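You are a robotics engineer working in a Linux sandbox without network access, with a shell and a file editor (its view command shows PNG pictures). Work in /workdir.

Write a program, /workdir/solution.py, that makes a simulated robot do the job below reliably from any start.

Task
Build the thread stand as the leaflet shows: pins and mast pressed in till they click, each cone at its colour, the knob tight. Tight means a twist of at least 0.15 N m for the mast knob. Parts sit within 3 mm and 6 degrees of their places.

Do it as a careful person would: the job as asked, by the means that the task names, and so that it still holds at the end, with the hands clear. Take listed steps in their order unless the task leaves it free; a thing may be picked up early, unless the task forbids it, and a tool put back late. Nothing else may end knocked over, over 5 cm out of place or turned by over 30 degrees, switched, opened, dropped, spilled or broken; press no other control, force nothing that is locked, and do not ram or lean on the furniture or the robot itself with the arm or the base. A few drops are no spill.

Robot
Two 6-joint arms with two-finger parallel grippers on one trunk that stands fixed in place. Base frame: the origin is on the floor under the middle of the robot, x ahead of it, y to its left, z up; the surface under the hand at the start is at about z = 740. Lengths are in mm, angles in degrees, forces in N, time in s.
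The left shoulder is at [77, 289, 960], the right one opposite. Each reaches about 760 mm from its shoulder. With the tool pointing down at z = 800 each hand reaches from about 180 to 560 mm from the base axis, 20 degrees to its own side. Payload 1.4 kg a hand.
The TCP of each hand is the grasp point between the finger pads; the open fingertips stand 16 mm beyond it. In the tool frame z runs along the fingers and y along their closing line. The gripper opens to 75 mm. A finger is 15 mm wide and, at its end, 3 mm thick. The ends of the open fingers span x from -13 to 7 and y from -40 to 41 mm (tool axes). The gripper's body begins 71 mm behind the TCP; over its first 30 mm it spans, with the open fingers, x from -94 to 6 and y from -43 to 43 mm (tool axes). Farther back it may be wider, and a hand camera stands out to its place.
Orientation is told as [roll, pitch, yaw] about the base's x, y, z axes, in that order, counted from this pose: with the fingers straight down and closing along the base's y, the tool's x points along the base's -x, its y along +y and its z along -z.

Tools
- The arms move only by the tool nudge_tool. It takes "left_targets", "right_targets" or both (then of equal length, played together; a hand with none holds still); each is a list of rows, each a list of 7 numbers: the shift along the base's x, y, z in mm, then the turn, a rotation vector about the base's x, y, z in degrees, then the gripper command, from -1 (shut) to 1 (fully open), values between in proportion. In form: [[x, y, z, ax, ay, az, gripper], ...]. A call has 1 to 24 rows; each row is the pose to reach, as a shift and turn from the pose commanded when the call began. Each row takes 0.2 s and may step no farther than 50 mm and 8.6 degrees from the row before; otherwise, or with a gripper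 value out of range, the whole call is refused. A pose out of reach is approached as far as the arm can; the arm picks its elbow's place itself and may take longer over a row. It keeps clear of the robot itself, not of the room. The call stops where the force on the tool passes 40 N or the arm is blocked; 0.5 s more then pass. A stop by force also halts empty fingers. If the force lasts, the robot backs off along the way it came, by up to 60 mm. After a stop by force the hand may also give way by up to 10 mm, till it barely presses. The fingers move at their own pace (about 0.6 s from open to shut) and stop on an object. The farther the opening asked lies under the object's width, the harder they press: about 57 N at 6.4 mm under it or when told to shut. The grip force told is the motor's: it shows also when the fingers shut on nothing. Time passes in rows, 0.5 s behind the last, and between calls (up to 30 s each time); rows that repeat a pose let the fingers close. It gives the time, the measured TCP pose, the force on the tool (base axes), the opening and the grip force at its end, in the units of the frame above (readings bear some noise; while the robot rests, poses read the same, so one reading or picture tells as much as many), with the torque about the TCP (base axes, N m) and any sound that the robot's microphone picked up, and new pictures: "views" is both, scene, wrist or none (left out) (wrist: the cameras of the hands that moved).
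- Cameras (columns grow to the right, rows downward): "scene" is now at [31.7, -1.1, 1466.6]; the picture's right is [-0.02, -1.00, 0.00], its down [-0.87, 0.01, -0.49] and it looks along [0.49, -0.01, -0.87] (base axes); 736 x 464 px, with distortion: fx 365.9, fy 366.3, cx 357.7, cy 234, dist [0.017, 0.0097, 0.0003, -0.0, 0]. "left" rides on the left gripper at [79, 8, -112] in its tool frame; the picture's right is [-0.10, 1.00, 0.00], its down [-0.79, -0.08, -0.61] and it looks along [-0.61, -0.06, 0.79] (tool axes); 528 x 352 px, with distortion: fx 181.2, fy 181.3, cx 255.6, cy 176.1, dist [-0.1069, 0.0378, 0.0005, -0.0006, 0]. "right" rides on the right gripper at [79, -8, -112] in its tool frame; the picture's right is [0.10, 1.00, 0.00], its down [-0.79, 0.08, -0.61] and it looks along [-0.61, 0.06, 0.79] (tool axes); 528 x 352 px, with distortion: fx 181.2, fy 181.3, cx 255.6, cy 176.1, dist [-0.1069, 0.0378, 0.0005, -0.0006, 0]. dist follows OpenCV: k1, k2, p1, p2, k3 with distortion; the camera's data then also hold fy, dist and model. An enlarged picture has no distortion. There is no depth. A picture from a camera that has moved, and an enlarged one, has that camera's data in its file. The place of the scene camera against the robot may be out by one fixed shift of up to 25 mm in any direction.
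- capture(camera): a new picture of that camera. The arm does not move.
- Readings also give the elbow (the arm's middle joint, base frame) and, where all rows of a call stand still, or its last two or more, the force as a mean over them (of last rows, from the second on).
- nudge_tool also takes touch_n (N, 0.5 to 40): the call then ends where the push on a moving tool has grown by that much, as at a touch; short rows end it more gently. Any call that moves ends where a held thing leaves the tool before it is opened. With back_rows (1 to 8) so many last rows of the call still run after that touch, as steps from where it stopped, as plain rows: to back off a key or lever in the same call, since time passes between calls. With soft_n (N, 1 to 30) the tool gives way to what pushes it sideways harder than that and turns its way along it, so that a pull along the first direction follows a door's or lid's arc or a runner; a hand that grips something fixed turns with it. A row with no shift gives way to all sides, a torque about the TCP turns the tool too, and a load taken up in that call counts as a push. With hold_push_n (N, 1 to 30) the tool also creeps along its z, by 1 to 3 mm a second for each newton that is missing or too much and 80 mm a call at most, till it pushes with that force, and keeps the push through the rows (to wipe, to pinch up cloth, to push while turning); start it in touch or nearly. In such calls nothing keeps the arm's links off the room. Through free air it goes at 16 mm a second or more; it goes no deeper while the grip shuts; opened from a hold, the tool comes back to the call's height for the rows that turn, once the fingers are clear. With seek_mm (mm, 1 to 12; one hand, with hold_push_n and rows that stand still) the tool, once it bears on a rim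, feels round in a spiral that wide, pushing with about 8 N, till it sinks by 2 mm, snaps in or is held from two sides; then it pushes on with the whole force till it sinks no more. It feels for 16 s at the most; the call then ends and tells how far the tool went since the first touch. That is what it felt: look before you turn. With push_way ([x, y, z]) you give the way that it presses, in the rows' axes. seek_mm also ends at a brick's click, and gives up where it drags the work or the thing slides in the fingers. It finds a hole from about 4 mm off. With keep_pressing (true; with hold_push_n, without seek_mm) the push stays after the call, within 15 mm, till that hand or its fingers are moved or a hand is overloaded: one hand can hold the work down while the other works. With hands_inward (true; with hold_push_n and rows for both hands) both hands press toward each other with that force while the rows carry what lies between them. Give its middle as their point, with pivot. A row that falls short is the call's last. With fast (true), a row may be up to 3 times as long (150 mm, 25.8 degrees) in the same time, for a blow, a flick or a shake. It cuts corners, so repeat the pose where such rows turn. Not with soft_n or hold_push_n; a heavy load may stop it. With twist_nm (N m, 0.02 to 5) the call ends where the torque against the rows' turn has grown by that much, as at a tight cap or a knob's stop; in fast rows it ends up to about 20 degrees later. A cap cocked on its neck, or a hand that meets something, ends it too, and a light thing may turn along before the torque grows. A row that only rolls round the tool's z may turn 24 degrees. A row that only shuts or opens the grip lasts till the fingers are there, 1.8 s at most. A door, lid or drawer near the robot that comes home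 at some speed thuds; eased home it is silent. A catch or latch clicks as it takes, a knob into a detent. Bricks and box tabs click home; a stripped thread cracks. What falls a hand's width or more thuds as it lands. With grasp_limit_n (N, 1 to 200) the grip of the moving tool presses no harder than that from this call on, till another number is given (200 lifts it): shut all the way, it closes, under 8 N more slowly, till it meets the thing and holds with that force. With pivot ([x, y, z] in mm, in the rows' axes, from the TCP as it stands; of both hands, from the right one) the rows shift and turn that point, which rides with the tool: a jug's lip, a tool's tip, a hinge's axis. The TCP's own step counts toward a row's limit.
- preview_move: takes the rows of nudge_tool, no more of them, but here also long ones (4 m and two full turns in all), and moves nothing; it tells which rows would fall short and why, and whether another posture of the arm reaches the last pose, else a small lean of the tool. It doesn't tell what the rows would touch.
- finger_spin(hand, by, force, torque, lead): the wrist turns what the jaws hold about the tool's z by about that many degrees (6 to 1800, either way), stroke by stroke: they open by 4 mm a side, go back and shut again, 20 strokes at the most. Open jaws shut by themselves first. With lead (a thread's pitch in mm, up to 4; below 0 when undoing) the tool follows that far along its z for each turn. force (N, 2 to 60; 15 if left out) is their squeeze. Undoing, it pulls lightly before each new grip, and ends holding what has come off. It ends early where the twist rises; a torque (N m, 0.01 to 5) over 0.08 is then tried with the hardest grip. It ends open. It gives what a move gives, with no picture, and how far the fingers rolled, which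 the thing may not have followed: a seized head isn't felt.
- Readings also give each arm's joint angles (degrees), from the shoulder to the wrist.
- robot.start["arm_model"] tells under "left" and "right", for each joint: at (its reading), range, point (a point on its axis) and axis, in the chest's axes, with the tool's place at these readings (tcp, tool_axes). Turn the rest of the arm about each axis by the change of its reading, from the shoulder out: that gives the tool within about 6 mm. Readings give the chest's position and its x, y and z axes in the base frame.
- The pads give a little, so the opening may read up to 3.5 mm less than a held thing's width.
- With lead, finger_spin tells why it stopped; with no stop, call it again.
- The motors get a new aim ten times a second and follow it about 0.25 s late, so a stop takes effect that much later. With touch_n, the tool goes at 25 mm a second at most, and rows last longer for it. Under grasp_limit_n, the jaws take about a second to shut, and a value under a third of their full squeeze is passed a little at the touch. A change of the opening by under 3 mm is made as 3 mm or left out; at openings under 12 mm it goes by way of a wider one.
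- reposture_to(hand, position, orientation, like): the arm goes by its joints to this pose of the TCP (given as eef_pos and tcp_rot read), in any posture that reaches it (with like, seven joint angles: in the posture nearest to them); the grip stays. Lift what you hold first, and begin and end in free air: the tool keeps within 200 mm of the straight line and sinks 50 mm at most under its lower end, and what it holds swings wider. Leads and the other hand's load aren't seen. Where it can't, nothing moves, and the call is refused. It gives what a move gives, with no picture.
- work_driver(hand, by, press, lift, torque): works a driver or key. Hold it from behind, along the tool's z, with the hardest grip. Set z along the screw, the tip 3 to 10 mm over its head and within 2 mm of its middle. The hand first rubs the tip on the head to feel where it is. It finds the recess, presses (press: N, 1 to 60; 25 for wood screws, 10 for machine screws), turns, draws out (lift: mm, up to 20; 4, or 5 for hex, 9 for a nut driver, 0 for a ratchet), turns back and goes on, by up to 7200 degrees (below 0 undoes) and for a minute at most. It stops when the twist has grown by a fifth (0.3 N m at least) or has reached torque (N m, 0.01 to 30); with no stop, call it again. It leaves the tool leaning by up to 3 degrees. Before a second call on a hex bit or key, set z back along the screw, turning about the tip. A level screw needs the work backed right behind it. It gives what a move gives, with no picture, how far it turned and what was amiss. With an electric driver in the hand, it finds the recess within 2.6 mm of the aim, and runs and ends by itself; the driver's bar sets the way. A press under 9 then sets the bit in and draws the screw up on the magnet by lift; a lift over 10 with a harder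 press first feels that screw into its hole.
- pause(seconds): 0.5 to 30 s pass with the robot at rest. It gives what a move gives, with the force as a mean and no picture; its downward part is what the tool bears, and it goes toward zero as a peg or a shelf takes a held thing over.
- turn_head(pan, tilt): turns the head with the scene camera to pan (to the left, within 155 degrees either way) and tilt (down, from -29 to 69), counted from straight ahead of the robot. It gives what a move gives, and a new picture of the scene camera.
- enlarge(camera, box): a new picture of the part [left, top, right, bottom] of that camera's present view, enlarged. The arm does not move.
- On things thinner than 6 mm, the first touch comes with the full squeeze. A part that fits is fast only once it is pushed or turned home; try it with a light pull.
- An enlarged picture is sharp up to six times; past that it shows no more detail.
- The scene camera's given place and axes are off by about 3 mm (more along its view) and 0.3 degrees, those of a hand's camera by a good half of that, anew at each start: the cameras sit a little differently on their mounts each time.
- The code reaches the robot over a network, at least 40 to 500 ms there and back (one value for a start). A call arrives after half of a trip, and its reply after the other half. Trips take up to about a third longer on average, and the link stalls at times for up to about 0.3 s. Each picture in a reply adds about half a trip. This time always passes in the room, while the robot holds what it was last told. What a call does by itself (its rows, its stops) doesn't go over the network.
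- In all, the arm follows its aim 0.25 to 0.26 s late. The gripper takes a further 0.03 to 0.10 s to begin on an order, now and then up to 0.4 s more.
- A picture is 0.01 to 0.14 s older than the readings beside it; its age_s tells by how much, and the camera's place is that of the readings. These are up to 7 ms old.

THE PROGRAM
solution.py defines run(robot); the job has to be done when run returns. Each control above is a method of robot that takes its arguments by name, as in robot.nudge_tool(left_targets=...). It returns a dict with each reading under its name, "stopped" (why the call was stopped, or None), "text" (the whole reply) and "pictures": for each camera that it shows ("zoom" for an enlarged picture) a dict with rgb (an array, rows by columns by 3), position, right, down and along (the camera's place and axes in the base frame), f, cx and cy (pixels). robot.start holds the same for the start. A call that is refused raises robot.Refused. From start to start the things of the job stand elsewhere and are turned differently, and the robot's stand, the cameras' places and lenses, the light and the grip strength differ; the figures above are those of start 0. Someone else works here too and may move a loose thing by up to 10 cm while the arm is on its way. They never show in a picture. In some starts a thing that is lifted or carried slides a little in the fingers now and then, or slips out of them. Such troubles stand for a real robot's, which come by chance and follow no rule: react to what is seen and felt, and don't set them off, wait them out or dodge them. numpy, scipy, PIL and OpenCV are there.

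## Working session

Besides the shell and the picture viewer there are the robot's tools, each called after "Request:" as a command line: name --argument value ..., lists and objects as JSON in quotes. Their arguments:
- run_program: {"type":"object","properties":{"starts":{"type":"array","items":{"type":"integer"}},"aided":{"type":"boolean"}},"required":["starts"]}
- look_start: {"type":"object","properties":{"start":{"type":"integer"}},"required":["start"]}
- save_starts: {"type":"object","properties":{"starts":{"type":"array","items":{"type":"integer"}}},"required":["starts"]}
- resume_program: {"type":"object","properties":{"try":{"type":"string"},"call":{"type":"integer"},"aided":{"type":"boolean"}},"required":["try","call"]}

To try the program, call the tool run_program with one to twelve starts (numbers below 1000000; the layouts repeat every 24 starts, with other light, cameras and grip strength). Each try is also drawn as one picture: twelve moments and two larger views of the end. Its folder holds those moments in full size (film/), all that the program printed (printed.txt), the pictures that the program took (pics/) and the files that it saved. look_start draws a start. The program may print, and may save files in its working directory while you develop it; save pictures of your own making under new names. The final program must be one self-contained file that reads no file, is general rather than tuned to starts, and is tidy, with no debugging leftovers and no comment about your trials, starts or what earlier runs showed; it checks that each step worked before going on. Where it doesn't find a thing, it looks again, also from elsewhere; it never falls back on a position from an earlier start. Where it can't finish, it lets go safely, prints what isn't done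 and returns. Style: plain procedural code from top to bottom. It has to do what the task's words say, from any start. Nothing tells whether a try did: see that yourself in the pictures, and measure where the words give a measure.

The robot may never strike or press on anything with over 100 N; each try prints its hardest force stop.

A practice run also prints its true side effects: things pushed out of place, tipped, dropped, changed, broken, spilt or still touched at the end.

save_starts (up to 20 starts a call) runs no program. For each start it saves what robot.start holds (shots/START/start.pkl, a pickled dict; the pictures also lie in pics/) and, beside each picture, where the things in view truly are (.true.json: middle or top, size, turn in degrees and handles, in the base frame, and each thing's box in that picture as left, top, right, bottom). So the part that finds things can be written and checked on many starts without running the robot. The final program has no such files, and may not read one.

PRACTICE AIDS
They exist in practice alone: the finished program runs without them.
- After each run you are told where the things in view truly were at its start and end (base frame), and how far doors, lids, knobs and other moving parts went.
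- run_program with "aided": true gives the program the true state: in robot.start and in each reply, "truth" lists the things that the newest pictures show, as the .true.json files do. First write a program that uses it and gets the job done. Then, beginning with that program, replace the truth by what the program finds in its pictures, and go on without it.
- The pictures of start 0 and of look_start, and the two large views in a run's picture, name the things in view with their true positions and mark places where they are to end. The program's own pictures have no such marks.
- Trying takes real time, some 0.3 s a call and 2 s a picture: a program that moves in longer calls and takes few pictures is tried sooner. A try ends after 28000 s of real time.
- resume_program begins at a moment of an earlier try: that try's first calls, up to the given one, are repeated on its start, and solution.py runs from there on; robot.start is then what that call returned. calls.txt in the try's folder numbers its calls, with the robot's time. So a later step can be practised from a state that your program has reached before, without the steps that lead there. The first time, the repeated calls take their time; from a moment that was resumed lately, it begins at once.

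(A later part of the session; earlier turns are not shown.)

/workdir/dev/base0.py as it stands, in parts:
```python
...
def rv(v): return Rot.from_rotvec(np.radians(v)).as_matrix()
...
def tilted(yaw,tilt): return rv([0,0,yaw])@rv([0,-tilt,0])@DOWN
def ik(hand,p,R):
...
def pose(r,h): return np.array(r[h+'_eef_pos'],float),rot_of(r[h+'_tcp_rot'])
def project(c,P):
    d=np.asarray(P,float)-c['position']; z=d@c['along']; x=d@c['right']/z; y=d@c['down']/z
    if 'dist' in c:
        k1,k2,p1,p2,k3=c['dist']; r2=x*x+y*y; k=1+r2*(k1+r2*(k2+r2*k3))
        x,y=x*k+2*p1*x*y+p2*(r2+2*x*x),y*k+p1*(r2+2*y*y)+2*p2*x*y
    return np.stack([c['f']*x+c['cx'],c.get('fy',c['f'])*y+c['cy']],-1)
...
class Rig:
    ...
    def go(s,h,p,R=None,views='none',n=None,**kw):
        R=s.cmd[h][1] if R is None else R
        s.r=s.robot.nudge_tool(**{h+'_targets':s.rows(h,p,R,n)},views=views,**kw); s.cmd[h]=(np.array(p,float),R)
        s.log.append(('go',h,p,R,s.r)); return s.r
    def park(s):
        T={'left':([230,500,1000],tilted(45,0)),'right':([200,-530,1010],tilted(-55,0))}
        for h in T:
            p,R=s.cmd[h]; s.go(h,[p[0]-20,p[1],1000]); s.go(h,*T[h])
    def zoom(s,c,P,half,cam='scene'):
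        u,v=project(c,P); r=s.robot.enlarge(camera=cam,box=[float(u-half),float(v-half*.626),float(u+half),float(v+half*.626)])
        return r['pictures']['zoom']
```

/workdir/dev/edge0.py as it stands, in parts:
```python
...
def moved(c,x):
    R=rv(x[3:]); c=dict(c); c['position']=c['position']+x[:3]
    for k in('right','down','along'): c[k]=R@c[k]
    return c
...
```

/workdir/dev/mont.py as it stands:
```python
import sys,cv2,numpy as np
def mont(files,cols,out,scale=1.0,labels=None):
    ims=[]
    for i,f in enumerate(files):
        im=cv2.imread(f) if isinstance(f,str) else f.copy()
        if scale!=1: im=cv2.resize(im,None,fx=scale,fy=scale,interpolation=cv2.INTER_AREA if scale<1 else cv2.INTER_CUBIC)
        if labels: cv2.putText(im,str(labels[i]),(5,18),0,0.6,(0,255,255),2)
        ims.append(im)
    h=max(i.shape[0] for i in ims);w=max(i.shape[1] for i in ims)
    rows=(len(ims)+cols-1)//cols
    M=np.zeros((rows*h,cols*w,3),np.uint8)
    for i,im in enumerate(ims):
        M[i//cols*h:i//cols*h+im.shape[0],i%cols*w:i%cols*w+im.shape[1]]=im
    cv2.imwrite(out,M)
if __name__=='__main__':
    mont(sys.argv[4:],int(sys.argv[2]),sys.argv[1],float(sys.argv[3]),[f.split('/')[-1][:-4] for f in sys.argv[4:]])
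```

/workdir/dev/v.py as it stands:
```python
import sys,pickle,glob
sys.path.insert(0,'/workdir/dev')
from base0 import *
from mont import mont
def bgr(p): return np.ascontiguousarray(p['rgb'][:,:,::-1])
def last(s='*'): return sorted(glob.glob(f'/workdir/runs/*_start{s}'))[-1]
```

```bash
cd /workdir/dev; cat > t6.py <<'E'
from v import *
ALL=pickle.load(open('cal.pkl','rb'))
for (s,h),L in ALL.items():
    Q=np.array([l['q'] for l in L]); C=np.array([ik(h,l['pc'],l['Rc'])[0] for l in L])
    lag=(C-Q)[1:]; d=np.diff(Q,axis=0); out=[]
    for j in range(6):
        m=abs(d[:,j])>2; A=np.c_[np.sign(d[m,j]),np.ones(m.sum())]; b=np.linalg.lstsq(A,lag[m,j],rcond=None)[0]; out.append(f'{b[0]:.2f}/{b[1]:.2f}/{(lag[m,j]-A@b).std():.2f}')
    print(s,h,' '.join(out))
E
python3 t6.py
cat > e4.py <<'E'
def run(robot):
    g=Rig(robot); g.park(); h='right'; out=[]
    c=robot.turn_head(pan=-15,tilt=60)['pictures']['scene']
    g.go(h,[400,-200,1000],tilted(15,25))
    def shot():
        r=robot.pause(seconds=1); p,R=pose(r,h)
        out.append((r,g.zoom(c,p-R[:,2]*50-R[:,0]*10,c['f']*.33),g.zoom(c,p-R[:,2]*10,c['f']*.17),robot.enlarge(camera=h,box=[110,90,400,284])['pictures']['zoom']))
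    P=[470,-150,1030]
    for gr in (1,-.2):
        g.g[h]=gr
        g.go(h,P,tilted(25,110)); shot()
        g.go(h,P,tilted(25,110)@rv([0,0,90])); shot()
        g.go(h,P,tilted(25,110))
    pickle.dump(out,open('log.pkl','wb'))
E
cat base0.py e4.py > ../solution.py
```

```text
7 right -0.00/-0.04/0.15 0.17/0.03/0.31 0.07/-0.17/0.49 0.47/0.28/0.44 0.46/-0.07/0.16 0.44/-0.10/0.13
7 left 0.04/0.03/0.10 0.17/0.07/0.23 0.05/-0.16/0.44 0.43/0.10/0.31 0.44/0.04/0.15 0.62/0.11/0.10
10 right 0.00/0.04/0.11 0.28/0.06/0.21 0.18/-0.18/0.40 0.57/0.08/0.28 0.56/0.09/0.11 0.39/0.08/0.16
10 left 0.05/-0.05/0.11 0.27/-0.04/0.28 0.17/0.01/0.32 0.44/-0.12/0.34 0.55/-0.02/0.16 0.44/0.05/0.15
27 right 0.01/-0.12/0.22 0.13/0.15/0.23 0.07/-0.14/0.31 0.37/-0.00/0.23 0.41/0.05/0.17 0.40/-0.01/0.17
27 left -0.01/-0.06/0.10 0.17/0.11/0.24 0.07/-0.22/0.47 0.58/0.14/0.37 0.53/0.12/0.14 0.59/0.05/0.13
```

Request:
run_program --starts '[5]'

```text
start 5: the program ran to its end; ended at 31 s after 28 calls; force stops 0; side effects: none; picture: runs/008_start5/film.png
truly, at the start (base frame, mm): felt disc middle [430.0, 335.0, 761.0], turned -90.0 degrees; cone holder middle [446.0, -124.0, 766.0], turned -104.0 degrees; yellow overlock cone middle [515.0, 335.0, 793.0], turned -90.0 degrees; felt disc middle [430.0, 250.0, 761.0], turned -90.0 degrees; cone holder middle [486.0, -318.0, 766.0], turned -41.0 degrees; green overlock cone middle [691.0, 303.0, 782.0], turned 107.0 degrees; felt disc middle [345.0, 335.0, 761.0], turned -90.0 degrees; cone holder middle [455.0, 50.0, 766.0], turned 136.0 degrees; red overlock cone middle [528.0, 225.0, 793.0], turned 76.0 degrees; felt disc middle [345.0, 250.0, 761.0], turned -90.0 degrees; cone holder middle [310.0, -332.0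, 766.0], turned -157.0 degrees; blue overlock cone middle [612.0, 236.0, 793.0], turned 136.0 degrees; thread guide bar middle [370.0, 20.0, 763.0], turned -90.0 degrees; spool pin middle [595.0, -203.0, 792.0], turned -90.0 degrees; spool pin middle [595.0, -248.0, 792.0], turned -90.0 degrees; spool pin middle [595.0, -293.0, 792.0], turned -90.0 degrees
truly, at the end (base frame, mm): felt disc middle [430.0, 335.0, 761.0], turned -90.0 degrees; cone holder middle [446.0, -124.0, 766.0], turned -104.0 degrees; yellow overlock cone middle [515.0, 335.0, 793.0], turned -90.0 degrees; felt disc middle [430.0, 250.0, 761.0], turned -90.0 degrees; cone holder middle [486.0, -318.0, 766.0], turned -41.0 degrees; green overlock cone middle [691.0, 303.0, 782.0], turned 107.0 degrees; felt disc middle [345.0, 335.0, 761.0], turned -90.0 degrees; cone holder middle [455.0, 50.0, 766.0], turned 136.0 degrees; red overlock cone middle [528.0, 225.0, 793.0], turned 76.0 degrees; felt disc middle [345.0, 250.0, 761.0], turned -90.0 degrees; cone holder middle [310.0, -332.0, 766.0], turned -157.0 degrees; blue overlock cone middle [612.0, 236.0, 793.0], turned 136.0 degrees; thread guide bar middle [370.0, 20.0, 763.0], turned -90.0 degrees; spool pin middle [595.0, -203.0, 792.0], turned -90.0 degrees; spool pin middle [595.0, -248.0, 792.0], turned -90.0 degrees; spool pin middle [595.0, -293.0, 792.0], turned -90.0 degrees
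```

```bash
cd /workdir/dev; cat > t7.py <<'E'
from v import *
L=pickle.load(open('/workdir/runs/008_start5/log.pkl','rb'))
ims=[]
def gam(p): return (255*(bgr(p)/255.)**.55).astype(np.uint8)
for r,a,b,w in L[:2]: ims+=[gam(a),gam(b)]
ims+=[gam(L[0][3]),gam(L[2][3])]
mont(ims,2,'a.png'); print([r[0]['right_gripper_width'] for r in L])
E
python3 t7.py
```

```text
[75.0, 75.0, 30.0, 30.0]
```

View /workdir/dev/a.png

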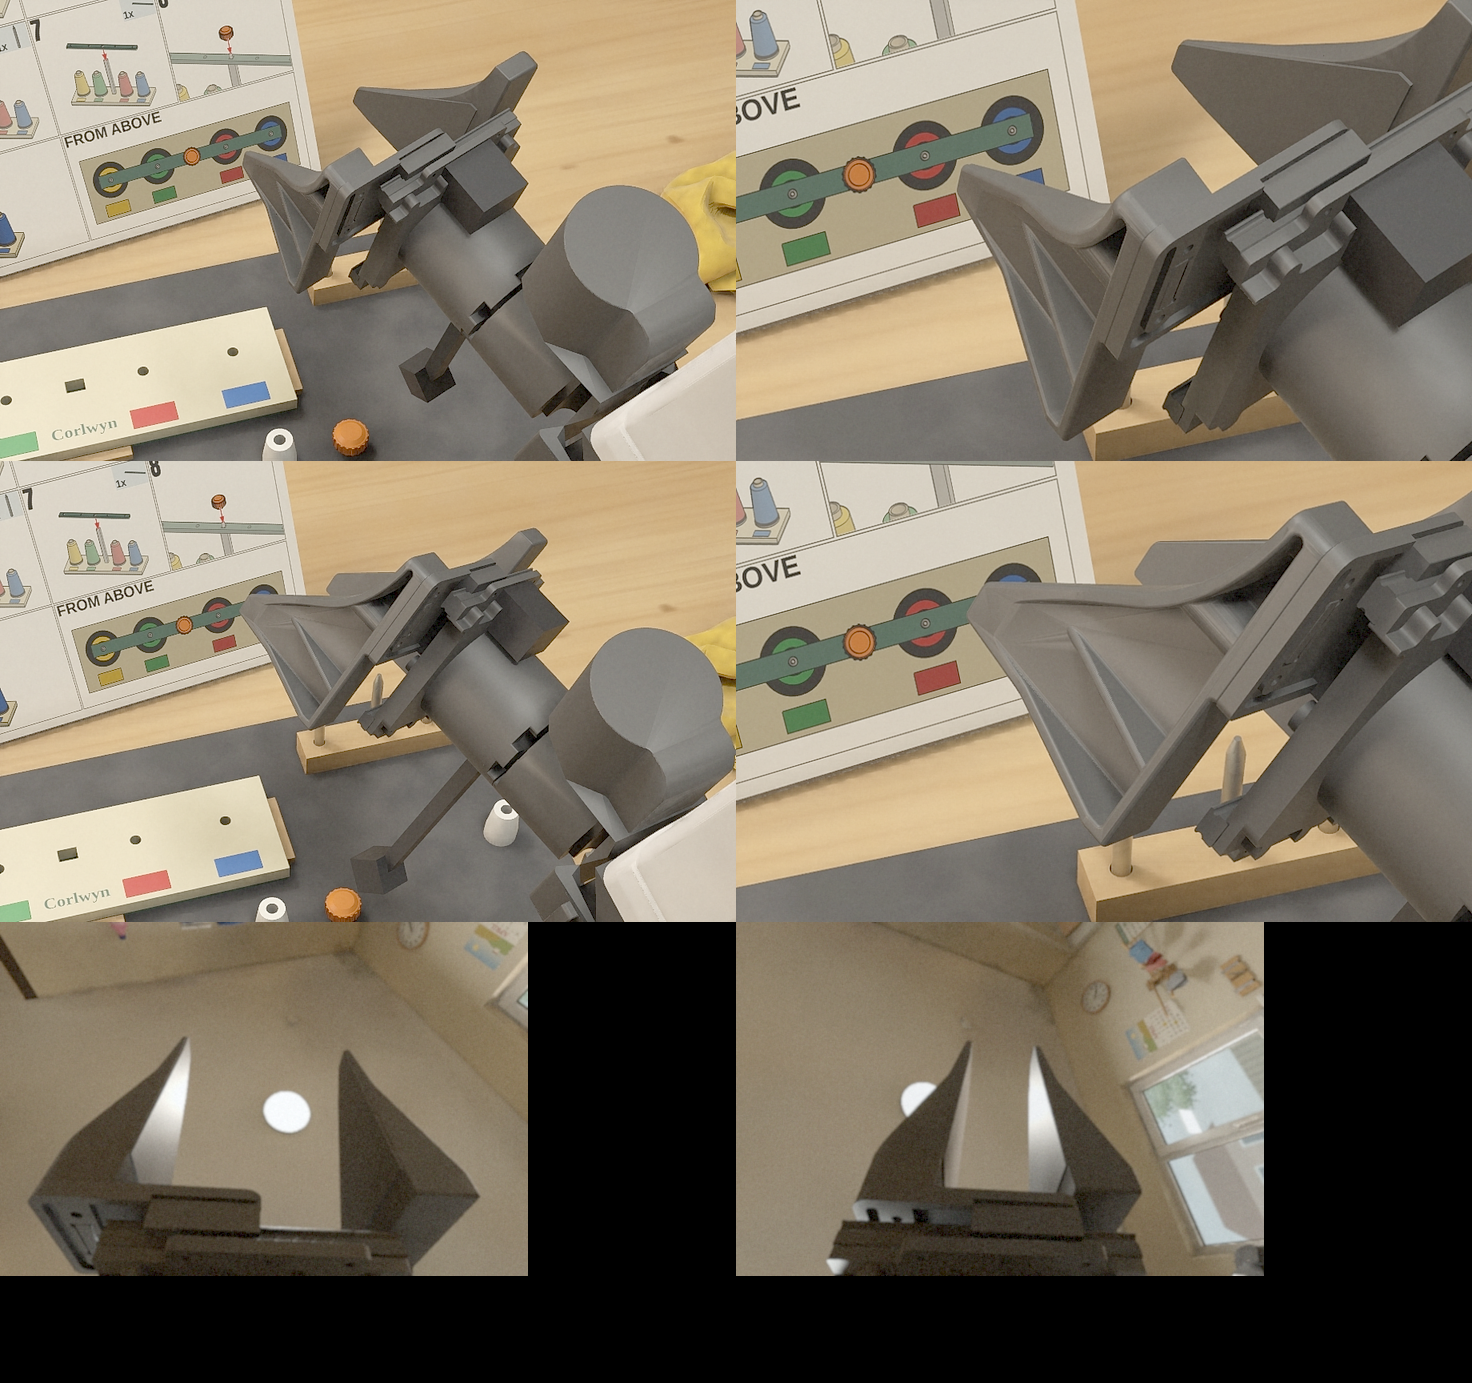

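```bash
cd /workdir/dev; cat > t8.py <<'E'
from v import *
from scipy.optimize import least_squares
L=pickle.load(open('/workdir/runs/008_start5/log.pkl','rb'))
def intool(c,r):
    p,R=pose(r,'right'); c=dict(c); c['position']=(c['position']-p)@R
    for k in('right','down','along'): c[k]=c[k]@R
    return c
w1,w2=intool(L[0][3],L[0][0]),intool(L[2][3],L[2][0]); print(w1['position'],w1['along'])
for n,a,b,s in (('tipL',(185,1038),(969,1042),1),('outL',(29,1196),(855,1200),1),('kneeL',(68,1141),(868,1146),1),('padL',(132,1152),(944,1155),1),('tipR',(346,1050),(1036,1046),-1),('outR',(479,1196),(1141,1192),-1),('padR',(385,1162),(1058,1157),-1)):
    f=lambda P: np.r_[project(w1,P)-a+[0,922],project(w2,P+[0,22.5*s,0])-b+[736,922]]
    r=least_squares(f,np.zeros(3)); print(n,r.x,r.fun)
# overlay of candidate points
pts={'O':(0,0,0),'t1':(-13,37.5,16),'t2':(7,37.5,16),'t3':(-13,-37.5,16),'t4':(7,-37.5,16),'b1':(-94,43,-71),'b2':(6,43,-71),'b3':(-94,-43,-71),'b4':(6,-43,-71),'cam':(79,-8,-112)}
ims=[]
for r,a,b,w in L:
    c=intool(a,r); im=(255*(bgr(a)/255.)**.55).astype(np.uint8)
    for k,P in pts.items():
        u=tuple(project(c,np.array(P)).round().astype(int)); cv2.circle(im,u,3,(0,0,255),-1); cv2.putText(im,k,u,0,.45,(255,0,0),1)
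    ims.append(im); print(c['position'])
mont(ims,2,'a.png')
E
python3 t8.py
```

```text
[  79.44   -7.4  -111.48] [-0.61  0.06  0.79]
tipL [  3.32 -37.69  14.18] [ 0.   -0.02 -0.    0.02]
outL [  2.38 -60.51 -67.78] [ 0.03 -0.6  -0.03  0.61]
kneeL [-11.83 -69.36 -38.44] [-0.02  0.35  0.02 -0.35]
padL [  2.79 -39.83 -52.22] [ 0.06 -0.96 -0.06  0.97]
tipR [ 4.59 39.17 13.58] [ 0.   -0.02 -0.    0.02]
outR [  4.5   62.55 -61.85] [-0.    0.06  0.   -0.06]
padR [ -3.97  42.85 -44.71] [ 0.04 -0.56 -0.04  0.55]
[-514.26  301.06 -218.34]
[-324.59  501.23 -208.25]
[-588.88    7.5  -228.42]
[-176.03  569.02 -207.6 ]
```

View /workdir/dev/a.png

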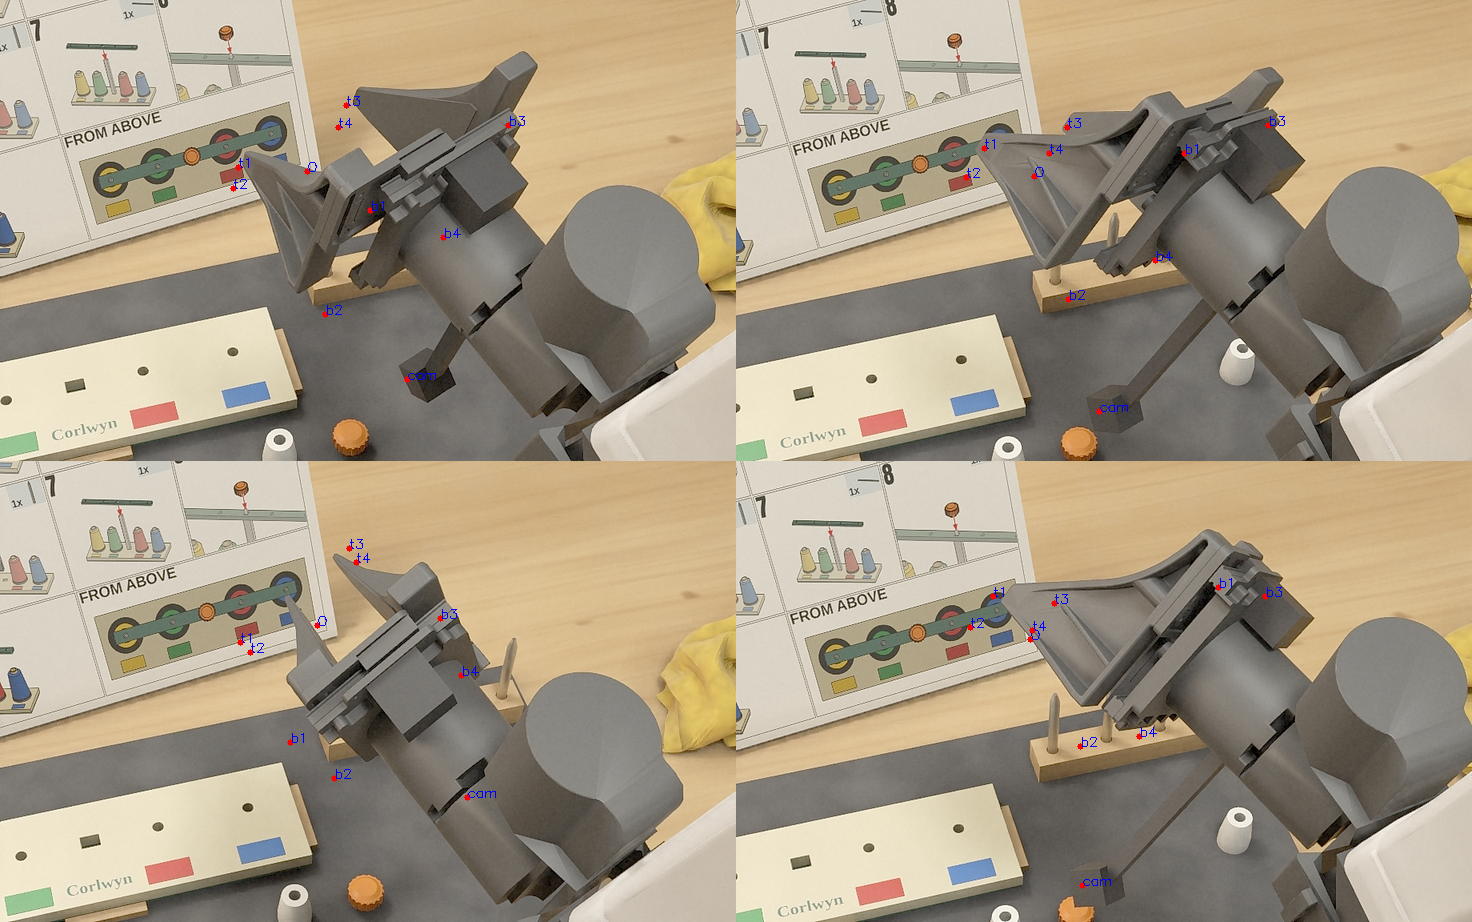

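```bash
cd /workdir
mkdir -p dev/src; cat > dev/src/10_head.py <<'E'
"""Builds the thread stand of the leaflet with two soft arms.

Everything is measured in pictures.  The head camera finds the base and the parts; the hand cameras
find the base again and so tell where the hands truly are, which the motors' readings do not.
Lengths are in mm, angles in degrees.
"""
import itertools

import cv2
import numpy as np
from scipy.ndimage import gaussian_filter1d

UP = np.array([0., 0., 1.])
EYE3 = np.eye(3)
DOWN = np.diag([-1., 1., -1.])
HANDS = ('left', 'right')

# Heights of the table, the mat on it and the top of the stand's base.
TABLE, MAT, DECK = 740., 751., 769.
PIN_HOLES = (122., 52., -52., -122.)

# The state of a run: the robot, its last reading, both arms and all that has been found.
S = {}


class Trouble(Exception):
    """A step did not work out."""


# ---------------------------------------------------------------- geometry

def turn(vector):
    return cv2.Rodrigues(np.radians(np.asarray(vector, float)))[0]


def turn_of(matrix):
    return np.degrees(cv2.Rodrigues(np.asarray(matrix, float))[0].ravel())


def length(vector):
    return float(np.linalg.norm(vector))


def unit(vector):
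    return vector / max(length(vector), 1e-9)


def heading(vector):
    return float(np.degrees(np.arctan2(vector[1], vector[0])))


def wrapped(angle, period=360.):
    return (angle + period / 2) % period - period / 2


def about_z(angle):
    return turn([0, 0, angle])


def leaning(yaw, tilt):
    """The tool pointing down, its tip swung outward by tilt toward the direction yaw."""
    return about_z(yaw) @ turn([0, -tilt, 0]) @ DOWN


def swing(start, end):
    """The shortest turn that brings one direction onto another."""
    axis = np.cross(start, end)
    return turn(unit(axis) * np.degrees(np.arctan2(length(axis), start @ end)))


def compose(a, b):
    return a[0] + a[1] @ b[0], a[1] @ b[1]


def inverse(a):
    return -a[1].T @ a[0], a[1].T


def shifted(pose, shift):
    return pose[0] + shift, pose[1]


def between(a, b, share):
    return a[0] + share * (b[0] - a[0]), turn(share * turn_of(b[1] @ a[1].T)) @ a[1]


def difference(a, b):
    """The shift and the turn that lead from pose b to pose a."""
    return np.r_[a[0] - b[0], turn_of(a[1] @ b[1].T)]


def displaced(pose, step):
    return pose[0] + step[:3], turn(step[3:]) @ pose[1]


def jacobian(function, x, step=1e-3):
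    value = function(x)
    return value, np.stack([(function(x + step * e) - value) / step for e in np.eye(len(x))], -1)

E
cat > dev/src/20_arms.py <<'E'

# ---------------------------------------------------------------- the arms

UPPER_ARM, FOREARM, FOREARM_BEND, WRIST = 264., 252.24, 13.76, 74.
TCP_FROM_WRIST = np.array([44., 0., 166.3])
JOINT_LOW = np.array([-140., -80., 2., -88., 2., -118.])
JOINT_HIGH = np.array([140., 115., 175., 88., 178., 118.])
JOINT_PLAY = np.array([.08, .22, .25, .45, .45, .45])

# Spread of the errors of a reading: six joint offsets, a shift, the camera's mount (shift and turn)
# and a remainder (shift and turn) that holds only near the present posture.
ERROR_SPREAD = np.array([.6, .6, .6, 3, 3, 3, 15, 15, 15, 1.5, 1.5, 1.5, .3, .3, .3, .7, .7, .7, .17, .17, .17])


def side_of(hand):
    return 1. if hand == 'right' else -1.


def other(hand):
    return 'left' if hand == 'right' else 'right'


def shoulder(hand):
    return S[hand]['shoulder']


def joints(hand, pose):
    """The joint angles for a read pose, and how far the arm is stretched between shoulder and wrist."""
    side = side_of(hand)
    wrist = pose[0] - pose[1] @ TCP_FROM_WRIST - shoulder(hand)
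    azimuth = heading(wrist)
    local = about_z(-azimuth) @ pose[1]
    sway = -np.arcsin(np.clip(local[1, 2], -1, 1))
    pitch = np.arctan2(local[0, 2], local[2, 2]) % (2 * np.pi)
    roll = np.arctan2(local[1, 0], local[1, 1])
    out = np.hypot(wrist[0], wrist[1]) - 20 - WRIST * np.sin(pitch)
    high = wrist[2] - WRIST * np.cos(pitch)
    stretch = np.hypot(out, high)
    bend = np.arccos(np.clip((stretch ** 2 - UPPER_ARM ** 2 - FOREARM ** 2) / (2 * UPPER_ARM * FOREARM), -1, 1))
    lift = np.arctan2(out, high) - np.arctan2(FOREARM * np.sin(bend), UPPER_ARM + FOREARM * np.cos(bend))
    elbow = bend + np.radians(FOREARM_BEND)
    angles = np.degrees([0, lift, elbow, pitch - lift - elbow, np.pi / 2 + side * sway, side * roll])
    angles[0] = side * azimuth
    return angles, float(stretch)


def forward(hand, angles):
    side = side_of(hand)
    slopes = np.radians([angles[1], angles[1] + angles[2] - FOREARM_BEND, angles[1:4].sum()])
    links = np.array([UPPER_ARM, FOREARM, WRIST])
    plane = about_z(side * angles[0])
    axes = plane @ turn([0, angles[1:4].sum(), 0]) @ turn([side * (angles[4] - 90), 0, 0]) @ about_z(side * angles[5])
    wrist = shoulder(hand) + plane @ [20 + links @ np.sin(slopes), 0, links @ np.cos(slopes)]
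    return wrist + axes @ TCP_FROM_WRIST, axes


def true_of(hand, read, errors=None):
    """Where the tool truly is at a read pose."""
    e = S[hand]['errors'] if errors is None else errors
    place, axes = forward(hand, joints(hand, read)[0] + e[:6])
    return displaced((place + e[6:9] + axes @ e[9:12], axes @ turn(e[12:15])), e[15:])


def joints_for(hand, true):
    """The joint readings at which the tool truly has a pose, and the arm's stretch there."""
    e = S[hand]['errors']
    place, axes = displaced(true, -e[15:])
    axes = axes @ turn(-e[12:15])
    angles, stretch = joints(hand, (place - e[6:9] - axes @ e[9:12], axes))
    return angles - e[:6], stretch


def reach_margin(hand, true):
    """What is left to the arm's limits at a pose, in mm of stretch or thirds of a degree."""
    angles, stretch = joints_for(hand, true)
    return min(513 - stretch, stretch - 200, 3 * (angles - JOINT_LOW).min(), 3 * (JOINT_HIGH - angles).min())


def reading(hand):
    roll, pitch, yaw = S['reading'][hand + '_tcp_rot']
    axes = about_z(yaw) @ turn([0, pitch, 0]) @ turn([roll, 0, 0]) @ DOWN
    return np.array(S['reading'][hand + '_eef_pos'], float), axes


def tool(hand):
    return true_of(hand, reading(hand))


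def opening(hand):
    return float(S['reading'][hand + '_gripper_width'])


def start_arms():
    for hand in HANDS:
        start = S['robot'].start
        picture = start['pictures'][hand]
        read = reading(hand)
        axis = np.array(start['chest position'], float) + start['arm_model'][hand]['point'][0]
        S[hand] = dict(
            shoulder=np.array([axis[0], axis[1], start['chest position'][2]]), command=read, grip=1., holds=None,
            errors=np.zeros(21), doubt=np.diag(ERROR_SPREAD ** 2), checked_at=None, lens=picture,
            mount=compose(inverse(read), camera_pose(picture)))


def send(hand, reads, grips=None, **options):
    """Plays read poses as the rows of one call."""
    arm = S[hand]
    grips = [arm['grip']] * len(reads) if grips is None else grips
    rows = [[float(v) for v in (*difference(pose, arm['command']), grip)] for pose, grip in zip(reads, grips)]
    S['reading'] = reply = S['robot'].nudge_tool(**{hand + '_targets': rows}, views='none', **options)
    arm['command'], arm['grip'] = reads[-1], grips[-1]
    lag = difference(arm['command'], reading(hand))
    if reply['stopped'] or 'hold_push_n' in options or length(lag[:3]) > 18 or length(lag[3:]) > 5:
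        arm['command'] = reading(hand)
    return reply


def rows_to(start, end, shift=40., angle=7.5):
    step = difference(end, start)
    count = int(np.ceil(max(length(step[:3]) / shift, length(step[3:]) / angle, 1e-6)))
    return [between(start, end, (k + 1) / count) for k in range(count)]


def command_for(hand, true):
    """The command that brings the tool to a true pose, with a little more for the joints' friction."""
    angles = joints_for(hand, true)[0]
    way = angles - joints(hand, reading(hand))[0]
    return forward(hand, angles + JOINT_PLAY * np.clip(way / .15, -1, 1))


def move(hand, *poses, shift=40., rest=1, **options):
    """Moves through true poses; returns the last reply."""
    reads = [S[hand]['command']]
    for goal in [forward(hand, joints_for(hand, pose)[0]) for pose in poses[:-1]] + [command_for(hand, poses[-1])]:
        reads += rows_to(reads[-1], goal, shift)
    reads = reads[1:] + reads[-1:] * rest
    for first in range(0, len(reads), 24):
        reply = send(hand, reads[first:first + 24], **options)
        if reply['stopped']:
            break
    return reply


def settle(hand, goal, within=.7, point=(0, 0, 0), tries=6):
    """Creeps up to a true pose till the given point of the tool is near its place."""
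    arm = S[hand]
    for attempt in range(tries + 1):
        now = tool(hand)
        miss = goal[0] + goal[1] @ point - now[0] - now[1] @ point
        askew = length(difference(goal, now)[3:])
        if attempt == tries or (np.hypot(length(miss[:2]), .5 * miss[2]) < within and askew < 1.2):
            return length(miss[:2])
        aim = goal if askew > .8 else shifted(now, miss)
        way = joints_for(hand, aim)[0] - joints(hand, reading(hand))[0]
        lead = joints(hand, arm['command'])[0] - joints(hand, reading(hand))[0]
        slack = np.clip(.7 * JOINT_PLAY - lead * np.sign(way), 0, 1.4 * JOINT_PLAY) * np.clip(way / .2, -1, 1)
        command = forward(hand, joints(hand, arm['command'])[0] + way + slack)
        if send(hand, rows_to(arm['command'], command, 10.) + [command])['stopped']:
            raise Trouble('the hand met something')


def set_opening(hand, width, **options):
    grip = float(np.clip(width / 37.5 - 1, -1, 1))
    return send(hand, [S[hand]['command']] * 2, [grip] * 2, **options)

E
cat > dev/src/30_cameras.py <<'E'

# ---------------------------------------------------------------- cameras and edges

GREY = np.array([.33, .34, .33])


def camera_pose(picture):
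    axes = np.stack([picture['right'], picture['down'], picture['along']], 1)
    u, _, v = np.linalg.svd(axes)
    return np.array(picture['position'], float), u @ v


def project(view, points, pose=None):
    place, axes = view['pose'] if pose is None else pose
    local = (np.asarray(points, float) - place) @ axes
    depth = np.maximum(local[..., 2], 1.)
    x, y = local[..., 0] / depth, local[..., 1] / depth
    if 'dist' in view:
        r2 = np.minimum(x * x + y * y, 4.)
        k = 1 + r2 * (view['dist'][0] + r2 * view['dist'][1])
        x, y = k * x, k * y
    return np.stack([view['f'] * x + view['cx'], view.get('fy', view['f']) * y + view['cy']], -1)


def in_view(view, points, border=4):
    height, width = view['rgb'].shape[:2]
    pixels = project(view, points)
    ray = np.asarray(points, float) - view['pose'][0]
    ahead = ray @ view['pose'][1][:, 2] > .4 * np.linalg.norm(ray, axis=-1)
    return ahead & (pixels >= border).all(-1) & (pixels <= [width - 1 - border, height - 1 - border]).all(-1)


def on_level(view, pixels, height):
    """The points at a height that pixels of an undistorted view show."""
    pixels = np.asarray(pixels, float)
    local = np.concatenate([(pixels - [view['cx'], view['cy']]) / view['f'], np.ones(pixels.shape[:-1] + (1,))], -1)
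    rays = local @ view['pose'][1].T
    return view['pose'][0] + rays * ((height - view['pose'][0][2]) / np.minimum(rays[..., 2], -.02))[..., None]


def view_of(picture, camera):
    """A picture with its camera's true pose, as far as that is known."""
    view = dict(picture, camera=camera, image=cv2.GaussianBlur(picture['rgb'].astype(np.float32) / 255, (0, 0), .6))
    if camera == 'scene':
        view['pose'] = displaced(camera_pose(picture), S['head_error'])
    else:
        view['read'] = compose(camera_pose(picture), inverse(S[camera]['mount']))
        view['opening'] = opening(camera)
        view['pose'] = compose(true_of(camera, view['read']), S[camera]['mount'])
    return view


def enlarged(camera, box=None):
    """A sharp picture of a box of a camera's view, or of all of it."""
    height, width = S['robot'].start['pictures'][camera]['rgb'].shape[:2]
    left, top, right, bottom = (0, 0, width - 1, height - 1) if box is None else box
    wide = min(max(right - left, (bottom - top) * width / height, width / 6), width - 1)
    high = wide * (height - 1) / (width - 1)
    x = np.clip((left + right - wide) / 2, 0, width - 1 - wide)
    y = np.clip((top + bottom - high) / 2, 0, height - 1 - high)
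    reply = S['robot'].enlarge(camera=camera, box=[float(v) for v in (x, y, x + wide, y + high)])
    return view_of(reply['pictures']['zoom'], camera)


def close_up(camera, points, margin=10.):
    """A sharp picture that just shows the points, with a margin in mm round them."""
    if camera == 'scene':
        lens = S['head']
        pose = displaced(camera_pose(lens), S['head_error'])
    else:
        lens = S[camera]['lens']
        pose = compose(tool(camera), S[camera]['mount'])
    points = np.atleast_2d(points)
    pixels = project(lens, points, pose)
    spare = margin * lens['f'] / np.linalg.norm(points - pose[0], axis=1).min()
    return enlarged(camera, np.r_[pixels.min(0) - spare, pixels.max(0) + spare])


# An edge sample is a row: its point, the way out of the shape, the way along the edge, and the colour
# step expected on the way out (zeros: any step).

def line_edge(start, end, outward, spacing, step=(0, 0, 0)):
    start, end = np.asarray(start, float), np.asarray(end, float)
    count = max(2, int(length(end - start) / spacing))
    points = start + ((np.arange(count) + .7) / (count + .4))[:, None] * (end - start)
    return np.c_[points, np.tile(np.r_[outward, unit(end - start), step], (count, 1))]


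def box_edges(x0, x1, y0, y1, z, spacing, step=(0, 0, 0)):
    return np.vstack([line_edge((x0, y0, z), (x1, y0, z), (0, -1, 0), spacing, step),
                      line_edge((x1, y0, z), (x1, y1, z), (1, 0, 0), spacing, step),
                      line_edge((x1, y1, z), (x0, y1, z), (0, 1, 0), spacing, step),
                      line_edge((x0, y1, z), (x0, y0, z), (-1, 0, 0), spacing, step)])


def ring_edge(centre, radius, count, step=(0, 0, 0)):
    angles = (np.arange(count) + .5) * 2 * np.pi / count
    outward = np.c_[np.cos(angles), np.sin(angles), np.zeros(count)]
    return np.c_[centre + radius * outward, outward, np.cross(UP, outward), np.tile(step, (count, 1))]


def placed(edges, pose):
    place, axes = pose
    return np.c_[edges[:, :3] @ axes.T + place, edges[:, 3:6] @ axes.T, edges[:, 6:9] @ axes.T, edges[:, 9:]]


def edge_normals(view, edges, pose=None):
    pixels = project(view, edges[:, :3], pose)
    along = project(view, edges[:, :3] + .05 * edges[:, 6:9], pose) - pixels
    outward = project(view, edges[:, :3] + .05 * edges[:, 3:6], pose) - pixels
    normals = np.c_[along[:, 1], -along[:, 0]] / np.maximum(np.linalg.norm(along, axis=1), 1e-9)[:, None]
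    return pixels, normals * np.where((normals * outward).sum(1) < 0, -1, 1)[:, None]


def find_edges(view, edges, reach, pose=None):
    """Looks across each edge sample, by up to reach pixels: the pixels found, their normals, which were."""
    pixels, normals = edge_normals(view, edges, pose)
    offsets = np.arange(-np.ceil(reach) - 2, np.ceil(reach) + 2.1, .5)
    spots = (pixels[:, None] + offsets[:, None] * normals[:, None]).astype(np.float32)
    colours = cv2.remap(view['image'], spots[..., 0], spots[..., 1], cv2.INTER_LINEAR, borderMode=cv2.BORDER_REPLICATE)
    slopes = 2 * gaussian_filter1d(colours, max(1.6, reach / 5), axis=1, order=1)
    signed = edges[:, 9:].any(1)[:, None]
    strength = np.where(signed, (slopes * edges[:, None, 9:]).sum(2), .6 * np.linalg.norm(slopes, axis=2))
    before, here, after = strength[:, 3:-5], strength[:, 4:-4], strength[:, 5:-3]
    score = np.where((here >= before) & (here > after) & (here > .008), np.sqrt(np.abs(here)), 0)
    best = (score * np.exp(-.5 * (offsets[4:-4] / reach) ** 2)).argmax(1)
    rows = np.arange(len(edges))
    a, b, c = before[rows, best], here[rows, best], after[rows, best]
    offset = offsets[4:-4][best] + np.clip(.25 * (a - c) / np.minimum(a - 2 * b + c, -1e-9), -.5, .5)
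    return pixels + offset[:, None] * normals, normals, score[rows, best] > 0


def fit_edges(scenes, prior, reaches, start=None):
    """Fits numbers with a prior spread (a covariance) to edges in pictures.

    scenes(x) lists (view, edges, camera pose).  Returns the numbers, what the pictures alone tell of them
    (an information matrix), and the share and the number of the samples that lie on an edge.
    """
    stiffness = np.linalg.inv(prior)
    x = np.zeros(len(prior)) if start is None else np.array(start, float)
    told, good = 0 * prior, np.zeros(0, bool)
    for reach in reaches:
        found = [find_edges(view, edges, reach, pose) for view, edges, pose in scenes(x) if len(edges)]
        if not found:
            break
        pixels, normals, seen = (np.concatenate(part) for part in zip(*found))

        def misses(numbers):
            drawn = np.vstack([project(view, edges[:, :3], pose) for view, edges, pose in scenes(numbers)])
            return ((drawn - pixels) * normals).sum(1)

        miss, slope = jacobian(misses, x)
        scale = max(.35, reach / 4)
        step = np.zeros(len(x))
        for _ in range(6):
            weight = seen / (1 + ((miss + slope @ step) / scale) ** 2) / (2.5 * scale) ** 2
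            told = slope.T * weight @ slope
            step = -np.linalg.solve(told + stiffness, slope.T * weight @ miss + stiffness @ x)
        x = x + step
        good = seen & (np.abs(miss + slope @ step) < 1.)
    return x, told, float(good.mean()) if len(good) else 0., int(good.sum())

E
```

```text
(no output)
```

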